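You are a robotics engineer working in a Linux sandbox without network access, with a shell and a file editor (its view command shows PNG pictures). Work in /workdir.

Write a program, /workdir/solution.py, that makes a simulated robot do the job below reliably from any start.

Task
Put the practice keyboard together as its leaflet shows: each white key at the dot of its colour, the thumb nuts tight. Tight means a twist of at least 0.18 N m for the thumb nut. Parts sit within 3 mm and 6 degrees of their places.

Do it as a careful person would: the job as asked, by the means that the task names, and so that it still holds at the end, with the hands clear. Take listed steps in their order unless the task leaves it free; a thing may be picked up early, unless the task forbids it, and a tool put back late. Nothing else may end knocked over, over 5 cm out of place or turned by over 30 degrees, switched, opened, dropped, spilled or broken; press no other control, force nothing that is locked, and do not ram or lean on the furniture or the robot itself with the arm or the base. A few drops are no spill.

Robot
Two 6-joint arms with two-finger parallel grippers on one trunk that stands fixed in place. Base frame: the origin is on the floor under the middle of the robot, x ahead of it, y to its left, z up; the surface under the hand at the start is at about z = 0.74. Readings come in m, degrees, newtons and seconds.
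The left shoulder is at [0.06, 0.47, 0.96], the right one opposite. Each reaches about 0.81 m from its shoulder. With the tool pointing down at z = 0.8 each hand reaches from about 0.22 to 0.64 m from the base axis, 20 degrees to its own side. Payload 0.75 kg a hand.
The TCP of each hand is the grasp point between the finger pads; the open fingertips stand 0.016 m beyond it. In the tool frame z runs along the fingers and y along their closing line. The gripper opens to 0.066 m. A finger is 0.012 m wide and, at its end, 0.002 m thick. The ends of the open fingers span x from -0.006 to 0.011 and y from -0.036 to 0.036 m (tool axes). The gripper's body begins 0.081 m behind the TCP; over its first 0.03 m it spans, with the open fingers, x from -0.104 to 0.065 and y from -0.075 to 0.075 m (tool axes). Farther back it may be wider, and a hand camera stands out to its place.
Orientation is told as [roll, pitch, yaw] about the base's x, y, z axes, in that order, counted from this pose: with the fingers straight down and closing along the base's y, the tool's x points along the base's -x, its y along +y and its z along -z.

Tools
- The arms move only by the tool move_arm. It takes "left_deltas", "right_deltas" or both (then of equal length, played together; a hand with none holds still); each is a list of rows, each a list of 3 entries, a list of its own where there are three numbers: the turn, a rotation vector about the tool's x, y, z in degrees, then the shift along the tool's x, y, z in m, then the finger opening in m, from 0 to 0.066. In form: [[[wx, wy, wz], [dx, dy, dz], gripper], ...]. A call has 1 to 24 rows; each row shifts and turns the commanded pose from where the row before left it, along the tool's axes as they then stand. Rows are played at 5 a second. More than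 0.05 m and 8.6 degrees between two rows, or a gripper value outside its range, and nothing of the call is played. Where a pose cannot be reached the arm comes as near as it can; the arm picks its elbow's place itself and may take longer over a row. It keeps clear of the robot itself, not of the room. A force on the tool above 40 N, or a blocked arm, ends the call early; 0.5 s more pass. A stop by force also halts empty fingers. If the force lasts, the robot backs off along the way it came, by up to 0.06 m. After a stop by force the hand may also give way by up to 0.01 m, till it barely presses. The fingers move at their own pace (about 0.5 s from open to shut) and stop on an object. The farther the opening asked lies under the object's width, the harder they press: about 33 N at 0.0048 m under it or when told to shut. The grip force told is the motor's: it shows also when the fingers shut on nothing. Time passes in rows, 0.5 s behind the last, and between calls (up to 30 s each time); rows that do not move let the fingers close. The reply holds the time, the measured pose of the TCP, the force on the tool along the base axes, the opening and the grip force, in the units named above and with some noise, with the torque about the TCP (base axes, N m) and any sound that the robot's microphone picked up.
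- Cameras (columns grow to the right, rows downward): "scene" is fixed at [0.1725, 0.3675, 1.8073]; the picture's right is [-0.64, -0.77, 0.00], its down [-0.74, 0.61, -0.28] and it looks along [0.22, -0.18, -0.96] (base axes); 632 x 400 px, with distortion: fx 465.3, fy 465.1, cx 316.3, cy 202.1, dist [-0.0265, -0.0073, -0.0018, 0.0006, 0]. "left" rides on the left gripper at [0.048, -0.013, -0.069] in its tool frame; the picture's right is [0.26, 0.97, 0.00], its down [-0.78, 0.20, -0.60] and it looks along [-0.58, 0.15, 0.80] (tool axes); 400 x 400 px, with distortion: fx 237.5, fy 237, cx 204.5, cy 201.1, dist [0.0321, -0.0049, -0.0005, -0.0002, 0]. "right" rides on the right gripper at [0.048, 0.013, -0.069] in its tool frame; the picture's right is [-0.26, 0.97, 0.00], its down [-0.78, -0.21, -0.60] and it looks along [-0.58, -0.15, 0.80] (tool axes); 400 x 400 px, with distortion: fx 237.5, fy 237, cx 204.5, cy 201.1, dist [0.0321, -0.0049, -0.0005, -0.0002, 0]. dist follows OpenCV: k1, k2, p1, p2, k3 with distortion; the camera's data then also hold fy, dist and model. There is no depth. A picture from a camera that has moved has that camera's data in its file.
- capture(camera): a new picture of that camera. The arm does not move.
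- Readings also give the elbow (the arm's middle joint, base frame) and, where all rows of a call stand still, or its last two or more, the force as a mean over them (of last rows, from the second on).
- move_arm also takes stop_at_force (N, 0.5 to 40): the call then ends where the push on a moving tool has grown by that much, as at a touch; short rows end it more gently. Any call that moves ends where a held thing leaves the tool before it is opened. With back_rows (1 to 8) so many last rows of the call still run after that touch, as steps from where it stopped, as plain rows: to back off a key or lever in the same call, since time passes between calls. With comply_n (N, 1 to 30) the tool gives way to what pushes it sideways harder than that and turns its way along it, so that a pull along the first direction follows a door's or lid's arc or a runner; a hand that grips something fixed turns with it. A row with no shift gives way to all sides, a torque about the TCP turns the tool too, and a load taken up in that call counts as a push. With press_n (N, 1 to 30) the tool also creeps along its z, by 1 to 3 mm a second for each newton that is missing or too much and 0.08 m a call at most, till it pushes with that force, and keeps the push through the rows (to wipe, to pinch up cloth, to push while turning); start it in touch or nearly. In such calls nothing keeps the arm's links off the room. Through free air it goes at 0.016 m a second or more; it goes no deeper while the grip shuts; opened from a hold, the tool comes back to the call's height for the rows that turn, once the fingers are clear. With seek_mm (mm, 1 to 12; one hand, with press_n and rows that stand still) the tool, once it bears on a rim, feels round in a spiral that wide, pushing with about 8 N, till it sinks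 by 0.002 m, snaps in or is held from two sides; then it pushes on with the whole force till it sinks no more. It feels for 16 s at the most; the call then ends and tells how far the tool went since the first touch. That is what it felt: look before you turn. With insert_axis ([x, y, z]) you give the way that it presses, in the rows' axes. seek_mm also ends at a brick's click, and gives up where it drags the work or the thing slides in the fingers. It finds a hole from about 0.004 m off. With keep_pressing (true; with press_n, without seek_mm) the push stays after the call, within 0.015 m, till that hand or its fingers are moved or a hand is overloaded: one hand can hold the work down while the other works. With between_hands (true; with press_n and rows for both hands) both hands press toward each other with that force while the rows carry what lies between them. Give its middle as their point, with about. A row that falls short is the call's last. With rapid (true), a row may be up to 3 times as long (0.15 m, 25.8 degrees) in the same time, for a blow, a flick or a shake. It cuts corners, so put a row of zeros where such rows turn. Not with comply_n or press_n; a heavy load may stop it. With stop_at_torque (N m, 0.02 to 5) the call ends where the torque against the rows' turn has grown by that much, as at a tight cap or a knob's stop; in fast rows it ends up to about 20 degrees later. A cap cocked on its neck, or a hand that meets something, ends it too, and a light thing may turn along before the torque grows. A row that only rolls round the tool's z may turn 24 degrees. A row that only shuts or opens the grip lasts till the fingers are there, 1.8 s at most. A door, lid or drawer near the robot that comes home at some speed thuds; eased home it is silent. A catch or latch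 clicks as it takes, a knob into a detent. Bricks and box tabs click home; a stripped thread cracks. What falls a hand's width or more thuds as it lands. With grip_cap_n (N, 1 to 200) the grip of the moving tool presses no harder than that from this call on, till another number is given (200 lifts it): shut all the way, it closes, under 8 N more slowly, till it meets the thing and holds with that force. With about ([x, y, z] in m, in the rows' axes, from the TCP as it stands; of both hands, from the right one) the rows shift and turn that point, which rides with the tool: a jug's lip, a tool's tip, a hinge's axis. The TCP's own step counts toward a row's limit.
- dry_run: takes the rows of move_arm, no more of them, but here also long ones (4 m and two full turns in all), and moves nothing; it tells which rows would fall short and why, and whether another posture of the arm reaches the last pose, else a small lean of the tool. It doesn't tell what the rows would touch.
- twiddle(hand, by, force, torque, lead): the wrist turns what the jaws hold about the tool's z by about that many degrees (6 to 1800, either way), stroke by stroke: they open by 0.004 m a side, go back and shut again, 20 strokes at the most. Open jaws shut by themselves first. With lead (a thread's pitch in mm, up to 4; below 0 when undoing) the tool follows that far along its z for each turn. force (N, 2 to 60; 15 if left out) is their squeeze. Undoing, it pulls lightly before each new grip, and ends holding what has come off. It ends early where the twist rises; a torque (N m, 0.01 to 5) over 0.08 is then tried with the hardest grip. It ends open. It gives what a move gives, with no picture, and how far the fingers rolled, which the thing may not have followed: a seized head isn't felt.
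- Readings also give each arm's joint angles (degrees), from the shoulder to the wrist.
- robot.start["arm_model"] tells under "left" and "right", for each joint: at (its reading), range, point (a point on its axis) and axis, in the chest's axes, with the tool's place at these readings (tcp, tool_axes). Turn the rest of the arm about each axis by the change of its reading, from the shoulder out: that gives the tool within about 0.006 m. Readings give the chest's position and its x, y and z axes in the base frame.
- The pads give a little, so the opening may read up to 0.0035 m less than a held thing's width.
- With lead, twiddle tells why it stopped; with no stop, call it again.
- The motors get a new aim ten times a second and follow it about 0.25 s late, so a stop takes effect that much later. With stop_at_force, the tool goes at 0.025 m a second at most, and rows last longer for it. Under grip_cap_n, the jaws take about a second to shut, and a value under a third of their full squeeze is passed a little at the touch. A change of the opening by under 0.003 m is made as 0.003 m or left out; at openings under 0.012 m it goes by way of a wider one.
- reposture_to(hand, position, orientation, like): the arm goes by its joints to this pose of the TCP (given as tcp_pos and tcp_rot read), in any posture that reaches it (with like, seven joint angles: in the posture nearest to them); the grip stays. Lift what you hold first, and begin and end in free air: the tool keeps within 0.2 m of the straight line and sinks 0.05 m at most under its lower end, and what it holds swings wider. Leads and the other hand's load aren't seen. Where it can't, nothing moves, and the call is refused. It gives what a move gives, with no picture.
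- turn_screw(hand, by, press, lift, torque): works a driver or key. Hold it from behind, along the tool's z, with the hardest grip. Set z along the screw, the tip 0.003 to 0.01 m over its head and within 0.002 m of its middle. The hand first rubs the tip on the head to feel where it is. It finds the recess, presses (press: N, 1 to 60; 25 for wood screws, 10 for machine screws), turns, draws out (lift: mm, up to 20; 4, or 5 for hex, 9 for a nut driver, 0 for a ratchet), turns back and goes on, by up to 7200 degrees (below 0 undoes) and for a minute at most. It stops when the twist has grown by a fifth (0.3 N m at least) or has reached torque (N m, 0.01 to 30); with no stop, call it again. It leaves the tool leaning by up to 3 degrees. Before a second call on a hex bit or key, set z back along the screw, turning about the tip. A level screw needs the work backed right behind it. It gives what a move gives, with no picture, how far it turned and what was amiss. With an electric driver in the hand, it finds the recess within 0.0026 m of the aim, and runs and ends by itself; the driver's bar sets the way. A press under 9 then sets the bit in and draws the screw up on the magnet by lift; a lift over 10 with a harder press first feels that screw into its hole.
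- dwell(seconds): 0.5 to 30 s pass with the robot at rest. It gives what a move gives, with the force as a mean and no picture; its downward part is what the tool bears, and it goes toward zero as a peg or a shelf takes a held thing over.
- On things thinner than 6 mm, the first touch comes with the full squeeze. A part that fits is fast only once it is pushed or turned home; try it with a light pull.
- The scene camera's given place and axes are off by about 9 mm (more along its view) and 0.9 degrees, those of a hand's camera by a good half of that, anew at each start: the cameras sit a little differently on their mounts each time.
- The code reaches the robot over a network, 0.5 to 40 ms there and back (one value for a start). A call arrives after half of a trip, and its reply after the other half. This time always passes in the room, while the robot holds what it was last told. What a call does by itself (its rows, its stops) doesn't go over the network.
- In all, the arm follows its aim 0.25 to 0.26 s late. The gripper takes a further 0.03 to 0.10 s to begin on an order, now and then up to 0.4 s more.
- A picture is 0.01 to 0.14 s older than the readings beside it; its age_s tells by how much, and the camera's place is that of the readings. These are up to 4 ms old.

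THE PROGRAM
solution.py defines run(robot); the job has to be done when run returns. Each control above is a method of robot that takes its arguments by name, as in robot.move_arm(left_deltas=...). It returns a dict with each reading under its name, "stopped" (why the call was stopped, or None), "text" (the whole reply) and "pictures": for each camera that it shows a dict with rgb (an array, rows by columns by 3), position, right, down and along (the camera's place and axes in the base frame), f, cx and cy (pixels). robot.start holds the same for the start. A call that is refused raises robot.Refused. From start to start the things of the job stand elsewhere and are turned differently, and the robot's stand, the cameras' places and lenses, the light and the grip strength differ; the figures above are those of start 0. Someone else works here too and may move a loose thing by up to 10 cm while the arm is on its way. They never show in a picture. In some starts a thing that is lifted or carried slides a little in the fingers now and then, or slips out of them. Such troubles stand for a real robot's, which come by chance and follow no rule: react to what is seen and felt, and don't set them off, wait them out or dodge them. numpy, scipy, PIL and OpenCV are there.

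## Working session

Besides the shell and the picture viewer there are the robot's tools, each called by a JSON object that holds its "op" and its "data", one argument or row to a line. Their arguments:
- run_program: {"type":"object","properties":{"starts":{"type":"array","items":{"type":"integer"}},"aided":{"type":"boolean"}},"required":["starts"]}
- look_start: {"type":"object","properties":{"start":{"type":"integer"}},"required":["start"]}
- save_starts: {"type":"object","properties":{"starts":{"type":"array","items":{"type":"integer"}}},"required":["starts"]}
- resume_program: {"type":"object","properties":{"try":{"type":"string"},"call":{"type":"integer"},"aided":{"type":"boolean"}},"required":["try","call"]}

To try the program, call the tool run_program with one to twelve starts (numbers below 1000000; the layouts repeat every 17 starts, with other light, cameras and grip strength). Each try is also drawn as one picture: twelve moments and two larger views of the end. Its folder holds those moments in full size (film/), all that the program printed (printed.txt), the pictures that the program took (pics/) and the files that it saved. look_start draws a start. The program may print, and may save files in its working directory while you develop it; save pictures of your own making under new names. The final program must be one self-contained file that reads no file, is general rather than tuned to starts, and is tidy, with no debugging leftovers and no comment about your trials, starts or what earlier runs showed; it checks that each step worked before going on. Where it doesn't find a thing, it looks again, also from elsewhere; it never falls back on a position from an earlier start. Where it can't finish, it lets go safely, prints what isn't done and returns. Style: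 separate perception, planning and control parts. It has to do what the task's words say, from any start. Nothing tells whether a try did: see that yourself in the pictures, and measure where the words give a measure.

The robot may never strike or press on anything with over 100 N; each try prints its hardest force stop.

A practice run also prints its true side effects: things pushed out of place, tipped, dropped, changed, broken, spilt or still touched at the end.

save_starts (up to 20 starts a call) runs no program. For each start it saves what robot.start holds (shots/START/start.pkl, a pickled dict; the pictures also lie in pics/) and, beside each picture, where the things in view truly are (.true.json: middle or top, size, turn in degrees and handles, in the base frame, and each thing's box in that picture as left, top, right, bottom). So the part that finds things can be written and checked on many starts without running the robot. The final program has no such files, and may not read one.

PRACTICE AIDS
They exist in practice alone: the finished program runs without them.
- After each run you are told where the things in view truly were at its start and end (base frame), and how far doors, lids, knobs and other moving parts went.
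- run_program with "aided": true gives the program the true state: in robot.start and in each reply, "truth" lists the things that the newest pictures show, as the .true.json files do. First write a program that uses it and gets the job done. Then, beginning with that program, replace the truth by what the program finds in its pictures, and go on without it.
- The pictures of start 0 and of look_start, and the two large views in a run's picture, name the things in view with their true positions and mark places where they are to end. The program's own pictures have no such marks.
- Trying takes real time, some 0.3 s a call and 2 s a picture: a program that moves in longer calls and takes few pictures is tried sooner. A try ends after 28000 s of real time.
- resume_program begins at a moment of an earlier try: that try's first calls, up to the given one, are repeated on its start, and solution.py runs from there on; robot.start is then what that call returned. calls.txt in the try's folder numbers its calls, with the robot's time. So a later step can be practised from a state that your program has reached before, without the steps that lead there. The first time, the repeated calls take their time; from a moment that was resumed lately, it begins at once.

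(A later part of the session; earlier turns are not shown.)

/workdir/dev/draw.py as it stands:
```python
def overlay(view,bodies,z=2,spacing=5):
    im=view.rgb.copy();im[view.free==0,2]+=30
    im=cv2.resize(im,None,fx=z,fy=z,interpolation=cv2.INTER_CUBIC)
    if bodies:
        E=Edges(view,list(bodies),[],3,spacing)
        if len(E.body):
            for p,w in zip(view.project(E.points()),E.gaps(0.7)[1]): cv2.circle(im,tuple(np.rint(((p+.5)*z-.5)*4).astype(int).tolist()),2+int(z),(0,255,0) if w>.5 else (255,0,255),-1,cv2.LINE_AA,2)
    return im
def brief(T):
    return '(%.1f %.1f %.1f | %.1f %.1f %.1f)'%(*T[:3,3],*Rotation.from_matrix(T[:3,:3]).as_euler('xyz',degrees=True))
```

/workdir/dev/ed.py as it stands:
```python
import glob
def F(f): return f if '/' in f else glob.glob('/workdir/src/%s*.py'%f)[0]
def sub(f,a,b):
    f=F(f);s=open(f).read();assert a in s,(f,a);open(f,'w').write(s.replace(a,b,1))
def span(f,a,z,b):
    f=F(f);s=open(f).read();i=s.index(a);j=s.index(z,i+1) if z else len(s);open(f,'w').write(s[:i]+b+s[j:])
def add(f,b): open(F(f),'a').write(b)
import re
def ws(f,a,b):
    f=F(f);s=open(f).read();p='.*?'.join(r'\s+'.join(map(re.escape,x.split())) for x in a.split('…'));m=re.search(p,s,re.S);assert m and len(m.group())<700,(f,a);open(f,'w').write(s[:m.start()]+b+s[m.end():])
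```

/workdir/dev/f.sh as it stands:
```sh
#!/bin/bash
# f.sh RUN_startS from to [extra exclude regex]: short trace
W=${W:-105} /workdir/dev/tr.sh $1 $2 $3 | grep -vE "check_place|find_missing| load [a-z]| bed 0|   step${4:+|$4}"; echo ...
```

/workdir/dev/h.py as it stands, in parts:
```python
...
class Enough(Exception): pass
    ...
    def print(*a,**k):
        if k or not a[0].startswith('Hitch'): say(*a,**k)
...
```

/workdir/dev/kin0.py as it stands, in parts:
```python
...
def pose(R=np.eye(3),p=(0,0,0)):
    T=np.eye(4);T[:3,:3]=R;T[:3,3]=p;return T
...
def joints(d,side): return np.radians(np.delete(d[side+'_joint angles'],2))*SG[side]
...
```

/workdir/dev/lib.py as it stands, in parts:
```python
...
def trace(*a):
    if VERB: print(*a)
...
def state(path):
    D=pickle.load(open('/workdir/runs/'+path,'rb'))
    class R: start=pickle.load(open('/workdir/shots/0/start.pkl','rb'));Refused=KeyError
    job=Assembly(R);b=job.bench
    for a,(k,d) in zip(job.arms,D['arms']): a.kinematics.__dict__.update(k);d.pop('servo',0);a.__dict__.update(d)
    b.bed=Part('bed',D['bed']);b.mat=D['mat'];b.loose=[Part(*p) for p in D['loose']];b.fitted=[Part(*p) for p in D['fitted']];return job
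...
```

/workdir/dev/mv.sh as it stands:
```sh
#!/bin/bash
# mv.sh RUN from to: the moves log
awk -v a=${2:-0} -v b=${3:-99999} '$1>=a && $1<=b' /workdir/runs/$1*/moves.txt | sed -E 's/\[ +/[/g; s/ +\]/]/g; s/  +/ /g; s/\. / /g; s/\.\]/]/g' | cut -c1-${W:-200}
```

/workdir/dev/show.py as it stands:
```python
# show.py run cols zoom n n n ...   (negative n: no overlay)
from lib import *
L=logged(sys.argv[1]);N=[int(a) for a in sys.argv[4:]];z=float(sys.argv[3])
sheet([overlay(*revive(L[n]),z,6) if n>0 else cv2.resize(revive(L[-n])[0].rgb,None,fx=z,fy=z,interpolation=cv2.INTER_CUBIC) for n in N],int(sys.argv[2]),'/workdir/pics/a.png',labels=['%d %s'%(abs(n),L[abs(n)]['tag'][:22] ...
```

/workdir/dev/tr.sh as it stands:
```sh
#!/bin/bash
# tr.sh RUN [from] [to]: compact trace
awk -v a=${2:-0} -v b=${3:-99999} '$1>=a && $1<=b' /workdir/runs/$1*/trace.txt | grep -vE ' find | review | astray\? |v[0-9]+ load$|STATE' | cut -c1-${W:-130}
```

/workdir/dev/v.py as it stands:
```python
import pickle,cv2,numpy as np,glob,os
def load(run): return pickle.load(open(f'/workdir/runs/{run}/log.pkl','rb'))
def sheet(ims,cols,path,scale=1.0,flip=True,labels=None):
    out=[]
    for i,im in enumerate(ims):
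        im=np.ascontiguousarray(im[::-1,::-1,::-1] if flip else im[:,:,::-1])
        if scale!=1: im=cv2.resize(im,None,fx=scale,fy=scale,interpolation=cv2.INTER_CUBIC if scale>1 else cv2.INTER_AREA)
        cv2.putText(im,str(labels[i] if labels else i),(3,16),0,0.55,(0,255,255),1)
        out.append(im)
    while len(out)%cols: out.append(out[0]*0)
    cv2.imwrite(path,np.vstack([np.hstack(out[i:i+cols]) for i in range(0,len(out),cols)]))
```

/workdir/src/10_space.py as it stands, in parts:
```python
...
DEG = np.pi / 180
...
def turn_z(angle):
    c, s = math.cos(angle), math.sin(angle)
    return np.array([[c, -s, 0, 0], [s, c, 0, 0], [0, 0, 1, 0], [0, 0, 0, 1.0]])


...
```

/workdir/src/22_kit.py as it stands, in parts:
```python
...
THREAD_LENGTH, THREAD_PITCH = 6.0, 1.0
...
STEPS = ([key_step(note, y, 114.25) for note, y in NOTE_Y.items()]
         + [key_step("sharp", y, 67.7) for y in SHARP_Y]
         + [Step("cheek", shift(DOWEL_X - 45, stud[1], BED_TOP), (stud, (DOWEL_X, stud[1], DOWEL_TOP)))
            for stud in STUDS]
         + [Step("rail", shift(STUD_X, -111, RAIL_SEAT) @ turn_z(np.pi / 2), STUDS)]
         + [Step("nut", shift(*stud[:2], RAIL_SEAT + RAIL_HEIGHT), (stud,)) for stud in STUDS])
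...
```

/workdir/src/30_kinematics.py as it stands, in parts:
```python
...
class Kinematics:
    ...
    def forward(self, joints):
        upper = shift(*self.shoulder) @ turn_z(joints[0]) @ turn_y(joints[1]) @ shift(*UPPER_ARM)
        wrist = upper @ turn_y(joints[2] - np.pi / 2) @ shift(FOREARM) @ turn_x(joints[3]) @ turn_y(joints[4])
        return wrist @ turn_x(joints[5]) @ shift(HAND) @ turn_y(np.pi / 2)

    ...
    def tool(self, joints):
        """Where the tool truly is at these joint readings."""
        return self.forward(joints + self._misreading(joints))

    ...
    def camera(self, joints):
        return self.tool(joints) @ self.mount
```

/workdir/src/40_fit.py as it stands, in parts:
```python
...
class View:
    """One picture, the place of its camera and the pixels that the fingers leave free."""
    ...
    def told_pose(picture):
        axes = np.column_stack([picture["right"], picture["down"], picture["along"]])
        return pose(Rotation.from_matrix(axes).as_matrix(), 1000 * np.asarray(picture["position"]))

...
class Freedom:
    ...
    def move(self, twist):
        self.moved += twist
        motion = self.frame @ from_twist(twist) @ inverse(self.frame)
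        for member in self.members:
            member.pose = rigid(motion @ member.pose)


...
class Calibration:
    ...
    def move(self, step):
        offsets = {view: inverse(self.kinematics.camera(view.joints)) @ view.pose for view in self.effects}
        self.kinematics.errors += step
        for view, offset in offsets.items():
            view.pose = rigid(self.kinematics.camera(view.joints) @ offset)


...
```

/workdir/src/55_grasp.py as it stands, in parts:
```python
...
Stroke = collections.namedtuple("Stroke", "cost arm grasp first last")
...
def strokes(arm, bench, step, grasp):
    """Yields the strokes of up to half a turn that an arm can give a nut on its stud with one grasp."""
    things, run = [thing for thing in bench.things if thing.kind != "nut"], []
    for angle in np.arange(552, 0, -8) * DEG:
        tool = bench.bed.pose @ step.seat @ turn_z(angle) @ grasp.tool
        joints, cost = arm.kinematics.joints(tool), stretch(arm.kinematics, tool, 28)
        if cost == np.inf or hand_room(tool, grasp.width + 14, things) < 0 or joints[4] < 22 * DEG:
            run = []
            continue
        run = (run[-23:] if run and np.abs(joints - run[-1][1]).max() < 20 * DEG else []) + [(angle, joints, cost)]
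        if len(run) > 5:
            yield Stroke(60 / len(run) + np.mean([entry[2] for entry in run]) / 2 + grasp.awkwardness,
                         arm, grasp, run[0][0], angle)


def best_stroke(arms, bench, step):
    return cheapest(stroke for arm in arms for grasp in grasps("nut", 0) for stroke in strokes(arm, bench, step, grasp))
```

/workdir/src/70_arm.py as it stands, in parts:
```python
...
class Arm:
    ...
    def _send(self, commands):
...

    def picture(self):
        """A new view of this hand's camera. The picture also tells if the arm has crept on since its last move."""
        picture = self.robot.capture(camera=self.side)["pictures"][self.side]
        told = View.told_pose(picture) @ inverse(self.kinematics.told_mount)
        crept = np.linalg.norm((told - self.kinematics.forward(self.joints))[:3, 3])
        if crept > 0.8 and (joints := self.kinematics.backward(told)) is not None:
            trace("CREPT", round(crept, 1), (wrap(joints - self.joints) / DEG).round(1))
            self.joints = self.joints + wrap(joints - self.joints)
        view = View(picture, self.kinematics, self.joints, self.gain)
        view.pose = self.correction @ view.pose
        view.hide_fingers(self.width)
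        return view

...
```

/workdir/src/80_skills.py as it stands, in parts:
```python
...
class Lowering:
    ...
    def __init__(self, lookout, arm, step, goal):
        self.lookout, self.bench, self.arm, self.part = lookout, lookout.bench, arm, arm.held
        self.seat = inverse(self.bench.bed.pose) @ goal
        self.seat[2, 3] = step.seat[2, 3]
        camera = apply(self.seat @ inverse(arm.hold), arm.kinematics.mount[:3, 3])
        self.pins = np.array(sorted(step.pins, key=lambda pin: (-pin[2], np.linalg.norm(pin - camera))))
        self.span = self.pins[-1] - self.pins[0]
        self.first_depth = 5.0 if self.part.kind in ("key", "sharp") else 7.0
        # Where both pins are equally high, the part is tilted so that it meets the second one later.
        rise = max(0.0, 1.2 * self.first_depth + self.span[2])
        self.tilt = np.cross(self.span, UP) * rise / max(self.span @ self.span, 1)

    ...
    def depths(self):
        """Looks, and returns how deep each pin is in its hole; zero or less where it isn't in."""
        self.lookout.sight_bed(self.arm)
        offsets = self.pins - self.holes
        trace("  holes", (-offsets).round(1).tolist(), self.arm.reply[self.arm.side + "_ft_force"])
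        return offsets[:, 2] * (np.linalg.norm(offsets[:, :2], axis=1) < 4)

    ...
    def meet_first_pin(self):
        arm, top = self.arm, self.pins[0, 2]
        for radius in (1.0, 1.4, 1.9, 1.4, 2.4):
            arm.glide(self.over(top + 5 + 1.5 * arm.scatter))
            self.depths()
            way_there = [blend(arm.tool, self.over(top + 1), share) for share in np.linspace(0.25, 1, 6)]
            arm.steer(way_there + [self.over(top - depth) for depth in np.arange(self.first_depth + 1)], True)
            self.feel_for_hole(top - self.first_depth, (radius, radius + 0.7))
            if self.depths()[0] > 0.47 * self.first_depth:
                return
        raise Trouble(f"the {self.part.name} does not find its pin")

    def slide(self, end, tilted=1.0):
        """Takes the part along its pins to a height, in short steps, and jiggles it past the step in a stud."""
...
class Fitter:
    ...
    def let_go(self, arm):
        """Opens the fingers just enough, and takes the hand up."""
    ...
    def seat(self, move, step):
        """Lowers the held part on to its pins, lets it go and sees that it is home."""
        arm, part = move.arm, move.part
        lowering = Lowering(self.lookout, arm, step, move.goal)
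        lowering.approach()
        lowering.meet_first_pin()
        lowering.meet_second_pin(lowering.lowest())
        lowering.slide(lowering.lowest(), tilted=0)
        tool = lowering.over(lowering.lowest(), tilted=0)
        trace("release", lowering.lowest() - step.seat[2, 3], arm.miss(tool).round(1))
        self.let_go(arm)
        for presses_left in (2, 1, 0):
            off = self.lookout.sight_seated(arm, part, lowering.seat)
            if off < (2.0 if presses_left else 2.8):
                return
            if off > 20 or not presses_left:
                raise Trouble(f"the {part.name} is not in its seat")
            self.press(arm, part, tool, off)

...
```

```bash
cd /workdir; python3 - <<'E'
import sys;sys.path.insert(0,'dev')
from ed import *
span('70','    def picture(self):','        view = View(picture','''    def picture(self):
        """A new view of this hand's camera. If the arm has crept on since its last move, it is read anew first."""
        picture = self.robot.capture(camera=self.side)["pictures"][self.side]
        expected = self.kinematics.forward(self.joints) @ self.kinematics.told_mount
        if np.linalg.norm((View.told_pose(picture) - expected)[:3, 3]) > 4:
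            trace("CREPT", (View.told_pose(picture) - expected)[:3, 3].round(1))
            self._send([])
            picture = self.robot.capture(camera=self.side)["pictures"][self.side]
''')
E
cat runs/03[345]_start*/trace.txt | grep HITCH | cut -d' ' -f4- | sed -E 's/ (do|re|mi|fa|sol|la|si)( |$)/ KEY\2/' | sort | uniq -c | sort -rn | head -32; W=150 dev/f.sh 036_start320 672 692 'CREPT|nudge'; dev/mv.sh 036_start320 676 690 | cut -c1-200 | sed -E 's/dq \[[^]]*\] err \[[^]]*\]//'
```

```text
     26 fit the left arm did not get through
     20 fit the right arm did not get through
     19 tighten the nut is not where it was
     11 fit the fingers KEY not get down to the rail
      7 fit the sharp has slipped
      6 fit the fingers KEY not get down to the re
      6 fit no hand can get at the rail
      5 fit the cheek is not where it was
      5 fit the cheek does not find its pin
      5 fit the KEY is not where it was
      5 fit the KEY has slipped
      4 tighten the hand does not get round the nut
      4 fit the sharp does not find its pin
      4 fit the key bed is not where it was
      4 fit the fingers KEY not get down to the nut
      3 tighten the nut does not go down tight
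      3 fit the nut is not where it was
      3 fit the nut does not go down its stud
      3 fit the nut does not find its pin
      3 fit the fingers did not close on the KEY
      3 fit no hand can get at the nut
      2 tighten the fingers KEY not get down to the nut
      2 fit the rail is not where it was
      2 fit the nut has slipped
      2 fit the fingers KEY not get down to the do
      2 fit the cheek does not go down
      2 check_bed the key bed is nowhere to be seen
      1 tighten the fingers have lost the nut
      1 fit the rail sits askew in the fingers
      1 fit the fingers did not close on the cheek
      1 fit the fingers KEY not get down to the sol
      1 fit the fingers KEY not get down to the mi
674 1201s gripped 24.1 [-0.1  1.2 -0.2] 33.0
682 1222s   holes [[-0.6, 2.1, 2.6]] [1.8, -1.7, 2.6]
686 1232s   holes [[0.8, -0.9, -4.0]] [0.6, 0.0, -0.2]
688 1234s   holes [[2.3, -1.0, -4.5]] [-10.2, 8.3, 4.3]
688 1234s HITCH fit the nut does not go down its stud
...
676 l 6 True q [-61 40 80 -6 40 -166]  miss [1.2 0 1.4] [-0.5, -0.1, -4.9] [-0.19, -0.08, 0.06] 24.1
679 l 47 True q [-38 38 68 4 52 166]  miss [-0.3 -0.7 0.5] [0.4, -0.7, -0.3] [0.09, 0.21, 0.04] 24.1
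681 l 4 True q [-38 40 70 4 48 166]  miss [0.5 -0.3 0.9] [1.8, -1.7, 2.6] [0.16, 0.1, 0.03] 24.1
683 l 14 T True q [-39 38 77 6 38 164]  miss [-0.6 0.6 -3.1] [0.7, -0.6, 10.8] [0.22, 0.29, 0.01] 24.1
684 l 11 T True q [-39 38 77 6 37 164]  miss [-1.3 0.2 -3.4] [-1.5, 1.8, 0.9] [-0.09, -0.16, 0.01] 24.1
685 l 11 T True q [-39 38 78 7 37 164]  miss [-0.7 1.4 -3.6] [0.6, 0.0, -0.2] [-0.06, -0.14, -0.02] 24.1
687 l 3 T True q [-39 38 76 6 38 164]  miss [-0.4 1.6 -5.9] [-10.2, 8.3, 4.3] [-0.08, -0.07, 0.01] 24.1
689 l 9 True q [-39 36 74 6 43 165]  miss [0.6 -0.3 1] [0.1, 0.2, -4.7] [-0.08, -0.15, -0.05] 24.1
```

```bash
cd /workdir; grep -E "holes|HITCH|STEP|    step" runs/036_start320/trace.txt | awk '$1>672 && $1<925' | cut -c1-120; grep -E "^(682|686|688|734) .* v[0-9]" runs/036_start320/trace.txt | cut -c1-120; N=$(grep -E "^(682|686|688|734) .* v[0-9]+ bed" runs/036_start320/trace.txt | sed -E 's/.* v([0-9]+) .*/\1/' | tr '\n' ' '); cd dev; python3 show.py 036_start320 2 1.4 $N
```

```text
682 1222s   holes [[-0.6, 2.1, 2.6]] [1.8, -1.7, 2.6]
683 1226s     step [-0.7  0.6 -3.1] 1.0 [0.7, -0.6, 10.8]
684 1229s     step [-0.9 -0.2 -3.3] 1.7 [-1.5, 1.8, 0.9]
686 1232s   holes [[0.8, -0.9, -4.0]] [0.6, 0.0, -0.2]
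688 1234s   holes [[2.3, -1.0, -4.5]] [-10.2, 8.3, 4.3]
688 1234s HITCH fit the nut does not go down its stud
708 1277s STEP nut nut left True False 2.1 (-4.5 0.0 17.8 | 180.0 -10.0 -0.0)
722 1307s   holes [[2.0, 0.8, 7.3]] [2.1, -1.1, 2.0]
723 1312s     step [-2.1 -0.  -6.4] 1.0 [4.0, -2.6, 13.2]
724 1315s     step [-1.7  0.1 -6.7] 1.7 [8.1, -4.8, 4.5]
726 1318s   holes [[1.3, 0.4, -0.5]] [0.7, 0.6, 1.4]
728 1319s   holes [[-0.9, 2.3, 3.8]] [11.8, -9.2, -3.4]
729 1323s     step [-1.6  0.7 -3.4] 1.4 [3.9, -3.5, 9.8]
730 1326s     step [-0.2  0.1 -3.9] 2.0999999999999996 [1.2, -1.1, 0.9]
732 1329s   holes [[1.5, 0.2, -3.6]] [2.5, -3.0, 2.3]
734 1331s   holes [[2.6, -0.7, -3.2]] [5.8, -3.0, 6.6]
734 1331s HITCH fit the nut does not go down its stud
759 1378s STEP nut nut left True False 2.5 (-6.6 0.0 16.3 | 180.0 -26.0 -0.0)
773 1405s   holes [[0.5, 1.0, 5.8]] [1.5, -2.1, 3.3]
774 1408s     step [-0.8  1.2 -5.2] 1.0 [-1.7, 1.5, 8.2]
775 1412s     step [-1.7 -0.  -5.4] 1.7 [4.7, -2.0, 2.6]
777 1414s   holes [[2.3, 0.7, -1.4]] [4.7, -2.9, 2.8]
779 1416s   holes [[1.8, -1.0, 6.3]] [2.0, -0.7, -4.3]
780 1420s     step [-1.4  0.4 -4.2] 1.4 [0.8, 0.5, 7.8]
781 1423s     step [-1.3  0.  -4.3] 2.0999999999999996 [2.7, -1.5, 1.6]
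783 1426s   holes [[1.6, 0.1, -2.5]] [4.5, -2.6, 0.6]
785 1427s   holes [[-1.1, 0.8, 2.9]] [1.5, -1.0, -4.2]
786 1431s     step [-0.9  1.2 -2.5] 1.9 [2.1, -0.5, 7.0]
787 1431s   holes [[2.6, -0.3, -3.8]] [2.1, -0.5, 7.0]
789 1433s   holes [[3.6, -1.3, -3.9]] [3.0, -1.8, 10.4]
789 1433s HITCH fit the nut does not go down its stud
808 1474s STEP nut nut left True False 2.9 (-7.6 0.0 15.2 | 180.0 -35.0 -0.0)
821 1497s   holes [[0.6, -0.5, 3.2]] [2.4, -0.2, 2.5]
822 1501s     step [-0.9  0.7 -4.8] 1.0 [-1.6, 1.5, 7.4]
823 1504s     step [-0.9  0.8 -5.3] 1.7 [3.0, -1.4, -1.1]
825 1507s   holes [[2.4, -0.6, -3.2]] [2.8, -1.8, 2.3]
827 1508s   holes [[1.9, -0.1, 6.2]] [-0.6, 1.0, -5.9]
828 1512s     step [-1.3  1.1 -2.3] 1.4 [1.5, -0.9, 5.5]
829 1512s   holes [[2.9, -0.6, -4.7]] [1.5, -0.9, 5.5]
831 1514s   holes [[3.5, -0.9, -4.8]] [0.5, 0.5, 8.1]
831 1514s HITCH fit the nut does not go down its stud
851 1558s STEP nut nut left True False 2.8 (-5.6 0.0 17.1 | 180.0 -18.0 -0.0)
866 1588s   holes [[-1.0, 1.8, 1.3]] [-7.9, 6.9, -1.2]
867 1592s     step [-1.   1.4 -4.4] 1.0 [-0.9, -0.9, 7.7]
868 1595s     step [-1.6 -0.7 -4.4] 1.7 [0.4, -0.4, 2.3]
870 1598s   holes [[-1.5, 0.6, -10.7]] [2.7, -2.9, -1.4]
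872 1600s   holes [[-1.0, 0.9, -10.3]] [5.9, -5.7, -1.0]
682 1222s v266 load
682 1222s v267 bed 0.76 all 0.83 822 load 0.59 [ 0.3 -0.3  0.7 -0.1 -0.1 -0. ]
686 1232s v268 load
686 1232s v269 bed 0.79 all 0.83 878 load 0.67 [ 0.1 -0.2  1.3 -0.1  0.1 -0. ]
688 1234s v270 load
688 1234s v271 bed 0.73 all 0.83 853 load 0.65 [-0.2 -0.2  1.3 -0.1  0.1  0. ]
734 1331s v290 load
734 1331s v291 bed 0.83 all 0.83 813 load 0.74 [-0.2 -0.   1.2 -0.1 -0.  -0.1]Traceback (most recent call last):
  File "/workdir/dev/show.py", line 3, in <module>
    L=logged(sys.argv[1]);N=[int(a) for a in sys.argv[4:]];z=float(sys.argv[3])
  File "/workdir/dev/lib.py", line 35, in logged
    with open(glob.glob(f'/workdir/runs/{run}*/views.pkl')[0] if '_' not in run else f'/workdir/runs/{run}/views.pkl','rb') as f:
         ~~~~^^^^^^^^^^^^^^^^^^^^^^^^^^^^^^^^^^^^^^^^^^^^^^^^^^^^^^^^^^^^^^^^^^^^^^^^^^^^^^^^^^^^^^^^^^^^^^^^^^^^^^^^^^^^^^
FileNotFoundError: [Errno 2] No such file or directory: '/workdir/runs/036_start320/views.pkl'
```

View /workdir/pics/a.png

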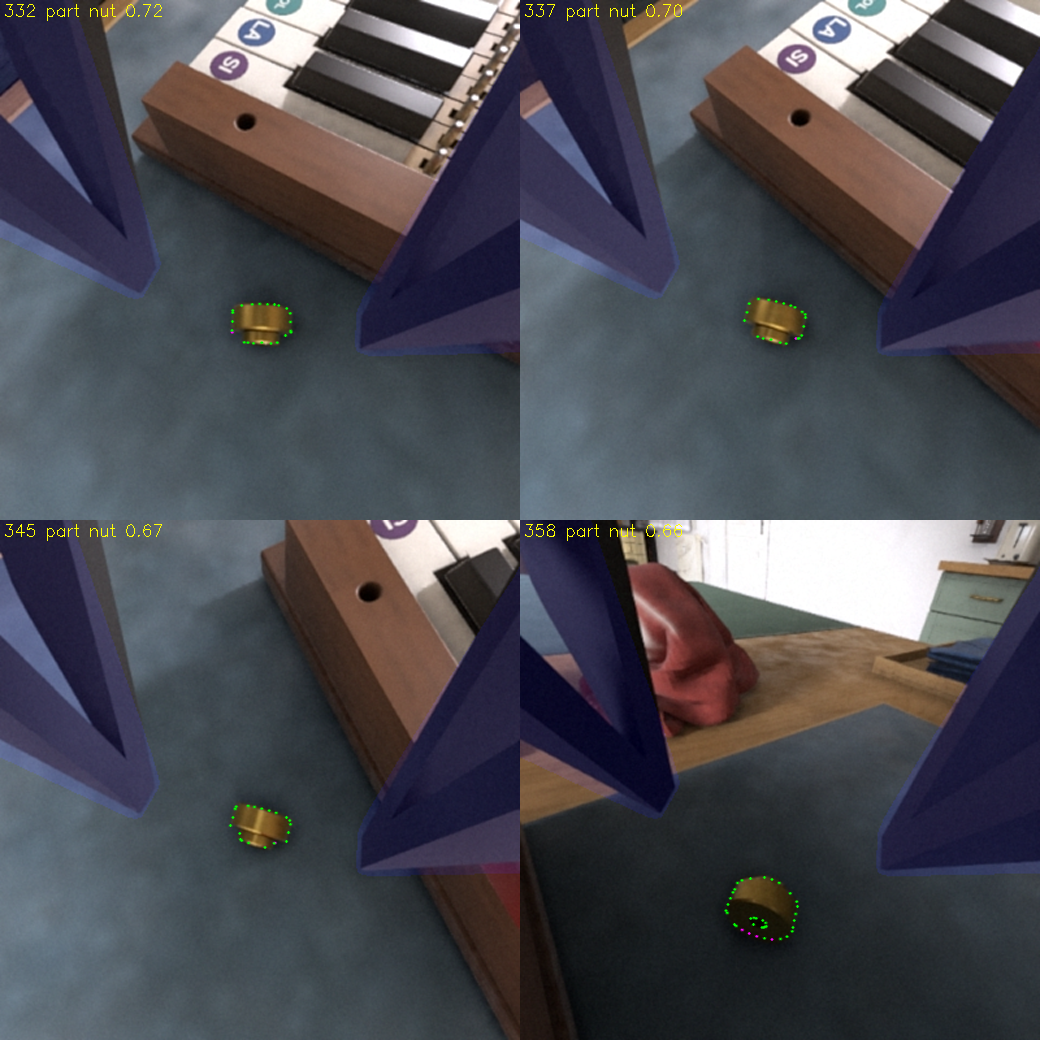

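```bash
cd /workdir; M(){ dev/mv.sh $1 $2 $3 | cut -c1-200 | sed -E 's/dq \[[^]]*\] //'; }; for a in "307 755 768" "320 917 925" "319 1026 1030" "322 922 926" "320 1212 1216"; do set -- $a; echo "== $a"; W=130 dev/f.sh 036_start$1 $2 $3 'CREPT|nudge'; M 036_start$1 $(($3-5)) $3; done; grep SCREW runs/036_start3{07,19,20,22}/trace.txt | cut -c6-
```

```text
== 307 755 768
755 1372s   holes [[0.5, 0.7, 6.7]] [2.7, 3.8, 0.8]
758 1379s   holes [[-1.2, 0.7, -6.9]] [1.4, 2.7, -1.4]
760 1380s   holes [[-1.3, -0.2, -8.7]] [5.2, 5.0, -0.8]
764 1386s SCREW right (1.9 0.0 18.8 | 180.0 30.0 0.0) 296 168
767 1396s v268 nut 0.73 all 0.78 (50.1 -97.8 75.7 | -0.1 -0.1 0.0)
768 1405s HITCH tighten the fingers do not get down to the nut
...
763 r 3 True q [47 38 72 10 35 156] err [0.02 -0.23 0.11 -0.18 -0.01 0.18] miss [0 0.3 -1.7] [0.2, -1.0, -4.6] [0.15, -0.13, -0.04] 42.5
766 r 34 True q [41 65 23 27 82 -79] err [-0.03 0.43 -0.37 0.08 0.51 -0.03] miss [1 0.9 2.7] [-13.9, -11.7, -0.2] [0.09, -0.19, -0.08] 40.0
768 r 4 True q [41 66 22 27 79 -80] err [0.02 -1.35 0.14 -0.05 -0.53 -0.14] miss [-3 -2.5 -14.5] [-0.9, -1.3, 4.4] [-0.07, 0.19, 0.04] 40.0
== 320 917 925
917 1706s   turn 37 -0.0 -0.04 24.8 [ 0.1 -0.9  0.4]
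918 1708s   turn 37 -0.03 -0.05 24.8 [ 0.1 -0.7  0.8]
919 1710s   turn 37 -0.07 -0.05 24.8 [ 0.2 -0.1  1. ]
920 1711s   turn 37 0.02 0.06 24.8 [0.7 0.1 0.8]
921 1714s   turn 37 0.08 0.14 24.8 [-0.1  0.8  0.7]
924 1721s v357 nut 0.84 all 0.59 (50.4 98.3 73.1 | -0.0 0.0 -0.0)
924 1721s stroke 0.08 gap 4.59
925 1725s HITCH tighten the fingers do not get down to the nut
...
920 l 5 T True q [-32 51 53 -18 66 67] err [-0.01 -0.15 0.34 -0.12 -0.19 -0.44] miss [0.7 0 0.1] [-14.7, 8.3, 0.6] [0.08, -0.03, 0.07] 24.8
921 l 8 T True q [-31 62 31 -19 84 91] err [-0.05 0.11 -0.2 -0.04 -0 -0.18] miss [-0.1 0.8 -0] [-11.9, 6.2, 0.1] [0.08, -0.01, 0.13] 24.8
923 l 31 True q [-43 65 25 18 89 -97] err [0.05 0.4 -0.69 -0.03 0.43 0.33] miss [-0.2 -0.4 0.6] [-11.5, 11.3, -0.1] [-0.07, -0.08, -0.1] 39.8
925 l 2 True q [-43 65 21 18 91 -97] err [0.02 -1.3 0.12 -0.1 0.32 0.12] miss [-0.6 0.7 -12.9] [-14.7, 14.4, 2.4] [0.06, 0.13, 0.05] 39.8
== 319 1026 1030
1028 2127s v334 nut 0.44 all 0.64 (50.3 -98.0 70.8 | 0.0 0.0 0.0)
1028 2127s stroke 0.08 gap 2.33
1029 2137s   turn 37 -0.04 -0.07 24.8 [0.9 0.  1.3]
1030 2139s   turn 37 -0.05 -0.06 24.8 [0.6 0.3 1.3]
1030 2139s HITCH tighten the hand does not get round the nut
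...
1025 r 9 T True q [50 68 23 -27 74 66] err [0 -0.39 0.78 0.15 -0.35 -0.17] miss [0.7 -0.1 0.2] [-9.3, -12.3, 1.3] [0.07, 0.02, 0.13] 24.3
1027 r 23 True q [35 69 21 26 75 -61] err [0.03 0.99 -1.86 -0.08 0.99 0.42] miss [0.1 -0.6 0.7] [-12.4, -8.9, 1.2] [0.13, -0.11, -0.11] 40.3
1029 r 10 T True q [40 52 55 12 45 -23] err [-0.09 0.03 0.04 0.58 0.17 -0.89] miss [0.8 0.1 0.6] [14.0, 11.5, -3.4] [-0.14, 0.31, 0.04] 24.8
1030 r 5 T True q [47 53 53 -17 47 36] err [-0.1 -0.25 0.61 0.37 -0.54 -0.42] miss [0.5 0.3 0.6] [-8.6, -10.5, 0.5] [0.28, -0.18, 0.06] 24.8
== 322 922 926
922 1737s v296 nut 0.82 all 0.77 (51.0 -98.0 71.0 | 0.0 0.0 -0.0)
922 1737s stroke 0.03 gap 2.49
923 1744s   turn 37 0.01 0.06 24.5 [-0.8 -1.  -2.2]
924 1746s   turn 37 -0.02 0.03 24.5 [-0.7 -1.1 -2. ]
925 1748s   turn 37 -0.0 0.03 24.5 [-0.7 -1.3 -1.7]
926 1750s   turn 37 -0.03 0.01 24.5 [-1.  -1.3 -1.7]
926 1750s HITCH tighten the hand does not get round the nut
...
921 r 23 True q [41 55 44 -0 81 -11] err [-0.01 -0.1 0.14 0.07 0.18 0.09] miss [0.9 0.6 -0.2] [-8.4, -7.9, -2.4] [0.14, -0.19, -0.02] 40.5
923 r 5 T True q [41 54 44 -0 81 26] err [0.01 -0.27 -0.05 0.05 -0.12 -0.33] miss [-0.7 -0.9 -2.9] [5.8, 4.8, -6.0] [0.23, -0.18, 0.06] 24.5
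924 r 5 T True q [41 54 45 -0 80 63] err [0.07 -0.22 -0.1 -0.09 -0.07 -0.15] miss [-0.6 -1 -2.7] [14.5, 14.1, 0.6] [-0.23, 0.34, 0.03] 24.5
925 r 5 T True q [41 53 46 -0 80 100] err [0 0.04 -0.55 0.15 0.28 -0.46] miss [-0.6 -1.3 -2.4] [-1.8, -2.1, -7.4] [0.18, -0.3, 0.03] 24.5
926 r 5 T True q [41 53 47 -0 79 137] err [0.02 -0 -0.47 0.03 0.17 -0.32] miss [-0.9 -1.2 -2.4] [6.8, 6.2, -4.9] [0.19, -0.25, 0.01] 24.5
== 320 1212 1216
1212 2394s v404 nut 0.52 all 0.68 (50.3 -98.0 71.8 | -0.0 -0.0 0.0)
1212 2394s stroke 0.09 gap 3.31
1213 2405s   turn 37 0.01 -0.03 24.8 [1.7 1.6 0.7]
1214 2407s   turn 37 0.03 -0.05 24.8 [2.6 0.6 0.5]
1215 2409s   turn 37 -0.03 -0.12 24.8 [ 2.2 -0.4  0.5]
1216 2411s   turn 37 0.19 0.1 24.5 [ 1.8 -1.3  0.2]
1216 2411s HITCH tighten the hand does not get round the nut
...
1211 r 30 True q [29 68 23 29 86 -82] err [-0.03 -0.26 0.27 -0.04 -0.33 -0.07] miss [-1 0 -1.2] [-7.5, -3.6, 1.2] [0.06, -0.21, -0.13] 39.4
1213 r 13 T True q [32 48 62 24 51 -53] err [-0.03 -0.27 0.4 -0.14 0.25 0.05] miss [1.6 1.6 -0.1] [8.9, 4.6, -1.0] [0.02, 0.31, 0.13] 24.8
1214 r 5 T True q [39 44 70 -4 38 6] err [0.05 -0.39 0.6 0.26 0.01 -0.06] miss [2.5 0.6 -0.3] [3.8, 3.1, -1.0] [-0.09, 0.36, 0.02] 24.8
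1215 r 6 T True q [45 50 58 -28 55 60] err [0.17 -0.23 0.35 0.04 0.08 0.28] miss [2.2 -0.5 -0.2] [-13.8, -12.7, 2.0] [0.35, 0.0, 0.08] 24.8
1216 r 9 T True q [47 62 35 -31 78 79] err [0.13 -0.6 1.04 0.15 -0.58 -0.21] miss [1.7 -1.2 -0.6] [-13.0, -14.6, 1.3] [0.1, 0.04, 0.14] 24.5
036_start307/trace.txt:628 1086s SCREW left (-3.0 0.0 18.5 | 180.0 0.0 -0.0) 312 128
036_start307/trace.txt:764 1386s SCREW right (1.9 0.0 18.8 | 180.0 30.0 0.0) 296 168
036_start307/trace.txt:775 1417s SCREW right (1.9 0.0 18.8 | 180.0 30.0 0.0) 296 160
036_start307/trace.txt:794 1480s SCREW right (1.9 0.0 18.8 | 180.0 30.0 0.0) 288 168
036_start307/trace.txt:858 1673s SCREW left (1.9 0.0 18.8 | 180.0 30.0 0.0) 552 432
036_start319/trace.txt:774 1430s SCREW left (-3.0 0.0 18.5 | 180.0 0.0 -0.0) 312 128
036_start319/trace.txt:923 1752s SCREW right (1.9 0.0 18.8 | 180.0 30.0 0.0) 272 168
036_start319/trace.txt:1036 2152s SCREW right (1.9 0.0 18.8 | 180.0 30.0 0.0) 264 176
036_start320/trace.txt:876 1605s SCREW left (-0.1 0.0 19.0 | 180.0 18.0 0.0) 232 56
036_start320/trace.txt:936 1744s SCREW left (-0.1 0.0 19.0 | 180.0 18.0 0.0) 224 64
036_start320/trace.txt:1073 2024s SCREW right (1.9 0.0 18.8 | 180.0 30.0 0.0) 288 152
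036_start320/trace.txt:1221 2424s SCREW right (1.9 0.0 18.8 | 180.0 30.0 0.0) 280 152
036_start322/trace.txt:681 1201s SCREW left (-3.0 0.0 18.5 | 180.0 0.0 -0.0) 312 128
036_start322/trace.txt:834 1523s SCREW right (-3.0 0.0 18.5 | 180.0 0.0 -0.0) 232 48
036_start322/trace.txt:932 1762s SCREW right (-3.0 0.0 18.5 | 180.0 0.0 -0.0) 240 56
```

```bash
cd /workdir; python3 - <<'E'
import sys;sys.path.insert(0,'dev')
from ed import *
ws('55','if len(run) > 5: … run[0][0], angle)','''if len(run) > 5:
            _, postures, costs = map(np.array, zip(*run))
            straightness = max(0.0, 34 - postures[:, 2].min() / DEG) / 4
            yield Stroke(60 / len(run) + costs.mean() / 2 + straightness + grasp.awkwardness,
                         arm, grasp, run[0][0], angle)''')
sub('80','''        self.first_depth = 5.0''','''        self.radii = iter((1.0, 1.4, 1.9, 1.4, 2.4, 1.9))
        self.first_depth = 5.0''')
sub('80','for radius in (1.0, 1.4, 1.9, 1.4, 2.4):','for radius in self.radii:')
ws('80','''lowering.meet_first_pin()
        lowering.slide(step.seat[2, 3] + THREAD_LENGTH) … self.let_go(move.arm)''','''depth = 0.0
        while depth < 6:
            lowering.meet_first_pin()
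            lowering.slide(step.seat[2, 3] + THREAD_LENGTH)
            depth = lowering.depths()[0]
        self.let_go(move.arm)''')
E
grep -n "def state" -A14 dev/lib.py | head -40; cat > dev/k9.py <<'E'
from lib import *
import glob,re
for f in sorted(glob.glob('/workdir/runs/036_start*/trace.txt')):
    run=f.split('/')[-2];n=[int(l.split()[0]) for l in open(f) if 'STATE tighten' in l][0]
    job=state(run,n);out=[]
    for step in STEPS[-2:]:
        p=best_stroke(job.arms,job.bench,step)
        e=[p.arm.kinematics.joints(job.bench.bed.pose@step.seat@turn_z(a)@p.grasp.tool)[2]/DEG for a in np.linspace(p.first,p.last,9)]
        out.append('%s lean %3.0f span %3.0f elbow %2.0f cost %.1f'%(p.arm.side[0],np.degrees(np.arcsin(p.grasp.tool[0,2])),(p.first-p.last)/DEG,min(e),p.cost))
    print(run,*out,sep='  |  ')
E
```

```text
43:def state(path):
44-    D=pickle.load(open('/workdir/runs/'+path,'rb'))
45-    class R: start=pickle.load(open('/workdir/shots/0/start.pkl','rb'));Refused=KeyError
46-    job=Assembly(R);b=job.bench
47-    for a,(k,d) in zip(job.arms,D['arms']): a.kinematics.__dict__.update(k);d.pop('servo',0);a.__dict__.update(d)
48-    b.bed=Part('bed',D['bed']);b.mat=D['mat'];b.loose=[Part(*p) for p in D['loose']];b.fitted=[Part(*p) for p in D['fitted']];return job
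49:def states(run): return sorted(int(f.split('_')[-1][:-4]) for f in glob.glob(f'/workdir/runs/{run}/state_*.pkl'))
```

```bash
cd /workdir/dev; sed -i 's/job=state(run,n)/job=state(f"{run}\/state_{n}.pkl")/' k9.py; python3 k9.py
```

```text
036_start306  |  l lean   0 span 184 elbow 93 cost 2.7  |  l lean   0 span 184 elbow 46 cost 4.1
036_start307  |  l lean   0 span 184 elbow 76 cost 2.8  |  l lean -30 span 120 elbow 39 cost 7.1
036_start310  |  l lean   0 span 184 elbow 39 cost 5.0  |  r lean   0 span 184 elbow 48 cost 4.0
036_start311  |  l lean   0 span 184 elbow 78 cost 2.8  |  l lean -30 span 120 elbow 40 cost 7.0
036_start313  |  l lean   0 span 184 elbow 42 cost 4.6  |  r lean   0 span 184 elbow 44 cost 4.3
036_start315  |  l lean   0 span 184 elbow 43 cost 4.5  |  r lean   0 span 184 elbow 50 cost 3.6
036_start316  |  l lean   0 span 184 elbow 60 cost 2.9  |  r lean   0 span 184 elbow 53 cost 3.4
036_start318  |  l lean   0 span 184 elbow 66 cost 2.8  |  r lean   0 span 184 elbow 39 cost 4.9
036_start319  |  l lean   0 span 184 elbow 50 cost 3.7  |  r lean -30 span  96 elbow 32 cost 9.0
036_start320  |  l lean -30 span 168 elbow 35 cost 5.9  |  r lean -30 span 128 elbow 38 cost 6.8
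036_start321  |  l lean   0 span 184 elbow 68 cost 2.8  |  l lean -30 span 120 elbow 39 cost 7.1
036_start322  |  l lean   0 span 184 elbow 40 cost 4.9  |  r lean   0 span 184 elbow 40 cost 4.8
```

```bash
cd /workdir; python3 - <<'E'
import re,glob,collections
R=collections.defaultdict(list)
for f in sorted(glob.glob('runs/03[3456]_start*/trace.txt')):
    cur=None
    for l in open(f):
        if ' STEP ' in l or 'HITCH' in l or 'STATE' in l:
            if cur and cur[1]: R[cur[0]].append((f[5:17].replace('_start','_'),cur[1]))
            cur=(l.split()[3],[]) if ' STEP ' in l else None
        elif cur and 'holes' in l:
            h=eval(l[l.index('[['):l.index(']]')+2]);cur[1].append(h)
for k in('rail','cheek'):
    n=[sum(-22.5<h[0][2]<-18 or (k=='rail' and -22.5<h[1][2]<-18) for h in H) for _,H in R[k]]
    print(k,len(n),sorted(collections.Counter(n).items()))
    for (r,H),m in zip(R[k],n):
        if m>5 and k=='rail': print(r,[(h[0][0],h[1][0],h[0][1],h[0][2],h[1][2]) for h in H if h[0][2]<-15][-7:])
E
grep -E "release|seated \[" runs/036_start3{07,10,11,13}/trace.txt | grep -A1 release | tail -0; for s in 307 310 311 313 315 316 318 319 320 321 322; do awk '/STEP rail/{p=1} /STATE fit nut/{p=0} p' runs/036_start$s/trace.txt | grep -E "release|seated \[" | cut -c1-130 | tr '\n' ' '; echo; done
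```

```text
rail 45 [(0, 34), (1, 8), (2, 1), (4, 1), (17, 1)]
036_306 [(0.8, 1.6, 0.1, -20.1, -21.1), (0.9, 1.8, 0.1, -20.1, -20.7), (0.9, 1.6, 0.1, -20.1, -20.8), (0.9, 1.1, 0.1, -20.0, -21.2), (1.0, 1.3, 0.1, -20.2, -20.4), (1.0, 1.6, 0.0, -20.1, -21.0), (1.0, 1.4, 0.0, -20.1, -21.7)]
cheek 99 [(0, 81), (1, 16), (3, 1), (13, 1)]
598 1038s release 0.5 [-0.  -1.6 -0.6] 605 1046s seated [[0.72, 1.2]] 0.72 (0.3 -0.1 -1.2 | 1.2 -0.2 0.2) 
600 1032s release 0.5 [ 0.2 -0.3 -1.5] 607 1042s seated [[0.69, 0.88]] 0.69 (0.3 0.6 -0.6 | 0.1 0.2 -0.1) 
581 1016s release 0.5 [-0.7 -1.2 -0.6] 588 1024s seated [[0.72, 1.07]] 0.72 (0.5 0.1 -1.0 | -1.7 0.4 -0.2) 
556 950s release 0.5 [-0.9 -0.1 -2.2] 563 959s seated [[0.84, 0.42]] 0.84 (-0.2 0.2 -0.3 | -0.3 -0.2 -0.2) 
583 996s release 0.5 [ 0.7 -0.1  0.7] 590 1005s seated [[0.82, 1.15]] 0.82 (-0.7 -0.1 -1.1 | -0.4 -0.1 0.3) 
577 1022s release 0.5 [-0.8  0.1 -1.5] 584 1031s seated [[0.83, 0.98]] 0.83 (0.4 0.3 -0.9 | -0.5 0.1 0.3) 
570 981s release 0.5 [1.1 0.5 0.5] 577 989s seated [[0.66, 1.04]] 0.66 (0.2 -0.4 -1.0 | -0.2 -0.3 0.1) 
730 1352s release 0.5 [1.2 0.1 0.4] 737 1362s seated [[0.84, 0.97]] 0.84 (-0.3 -0.0 -1.0 | -0.6 0.0 0.0) 
634 1128s release 0.5 [-0.   0.5 -0.7] 641 1137s seated [[0.83, 0.87]] 0.83 (-0.6 0.2 -0.8 | -0.0 -0.1 0.1) 
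648 1146s release 0.5 [ 0.2 -0.3 -2.8] 655 1154s seated [[0.7, 2.22], [0.69, 3.67], [0.67, 7.01]] 0.7 (0.6 -0.2 2.2 | 0.9 -0.3 0.4) 664 1169s seated [[0.7, 1.84], [0.7, 2.81], [0.69, 6.61]] 0.7 (0.6 -0.2 1.8 | 0.6 -0.2 0.3) 
627 1110s release 0.5 [-1.1  0.4 -1.8] 634 1119s seated [[0.85, 1.01]] 0.85 (0.1 0.3 -1.0 | 1.2 0.1 -0.0) 
```

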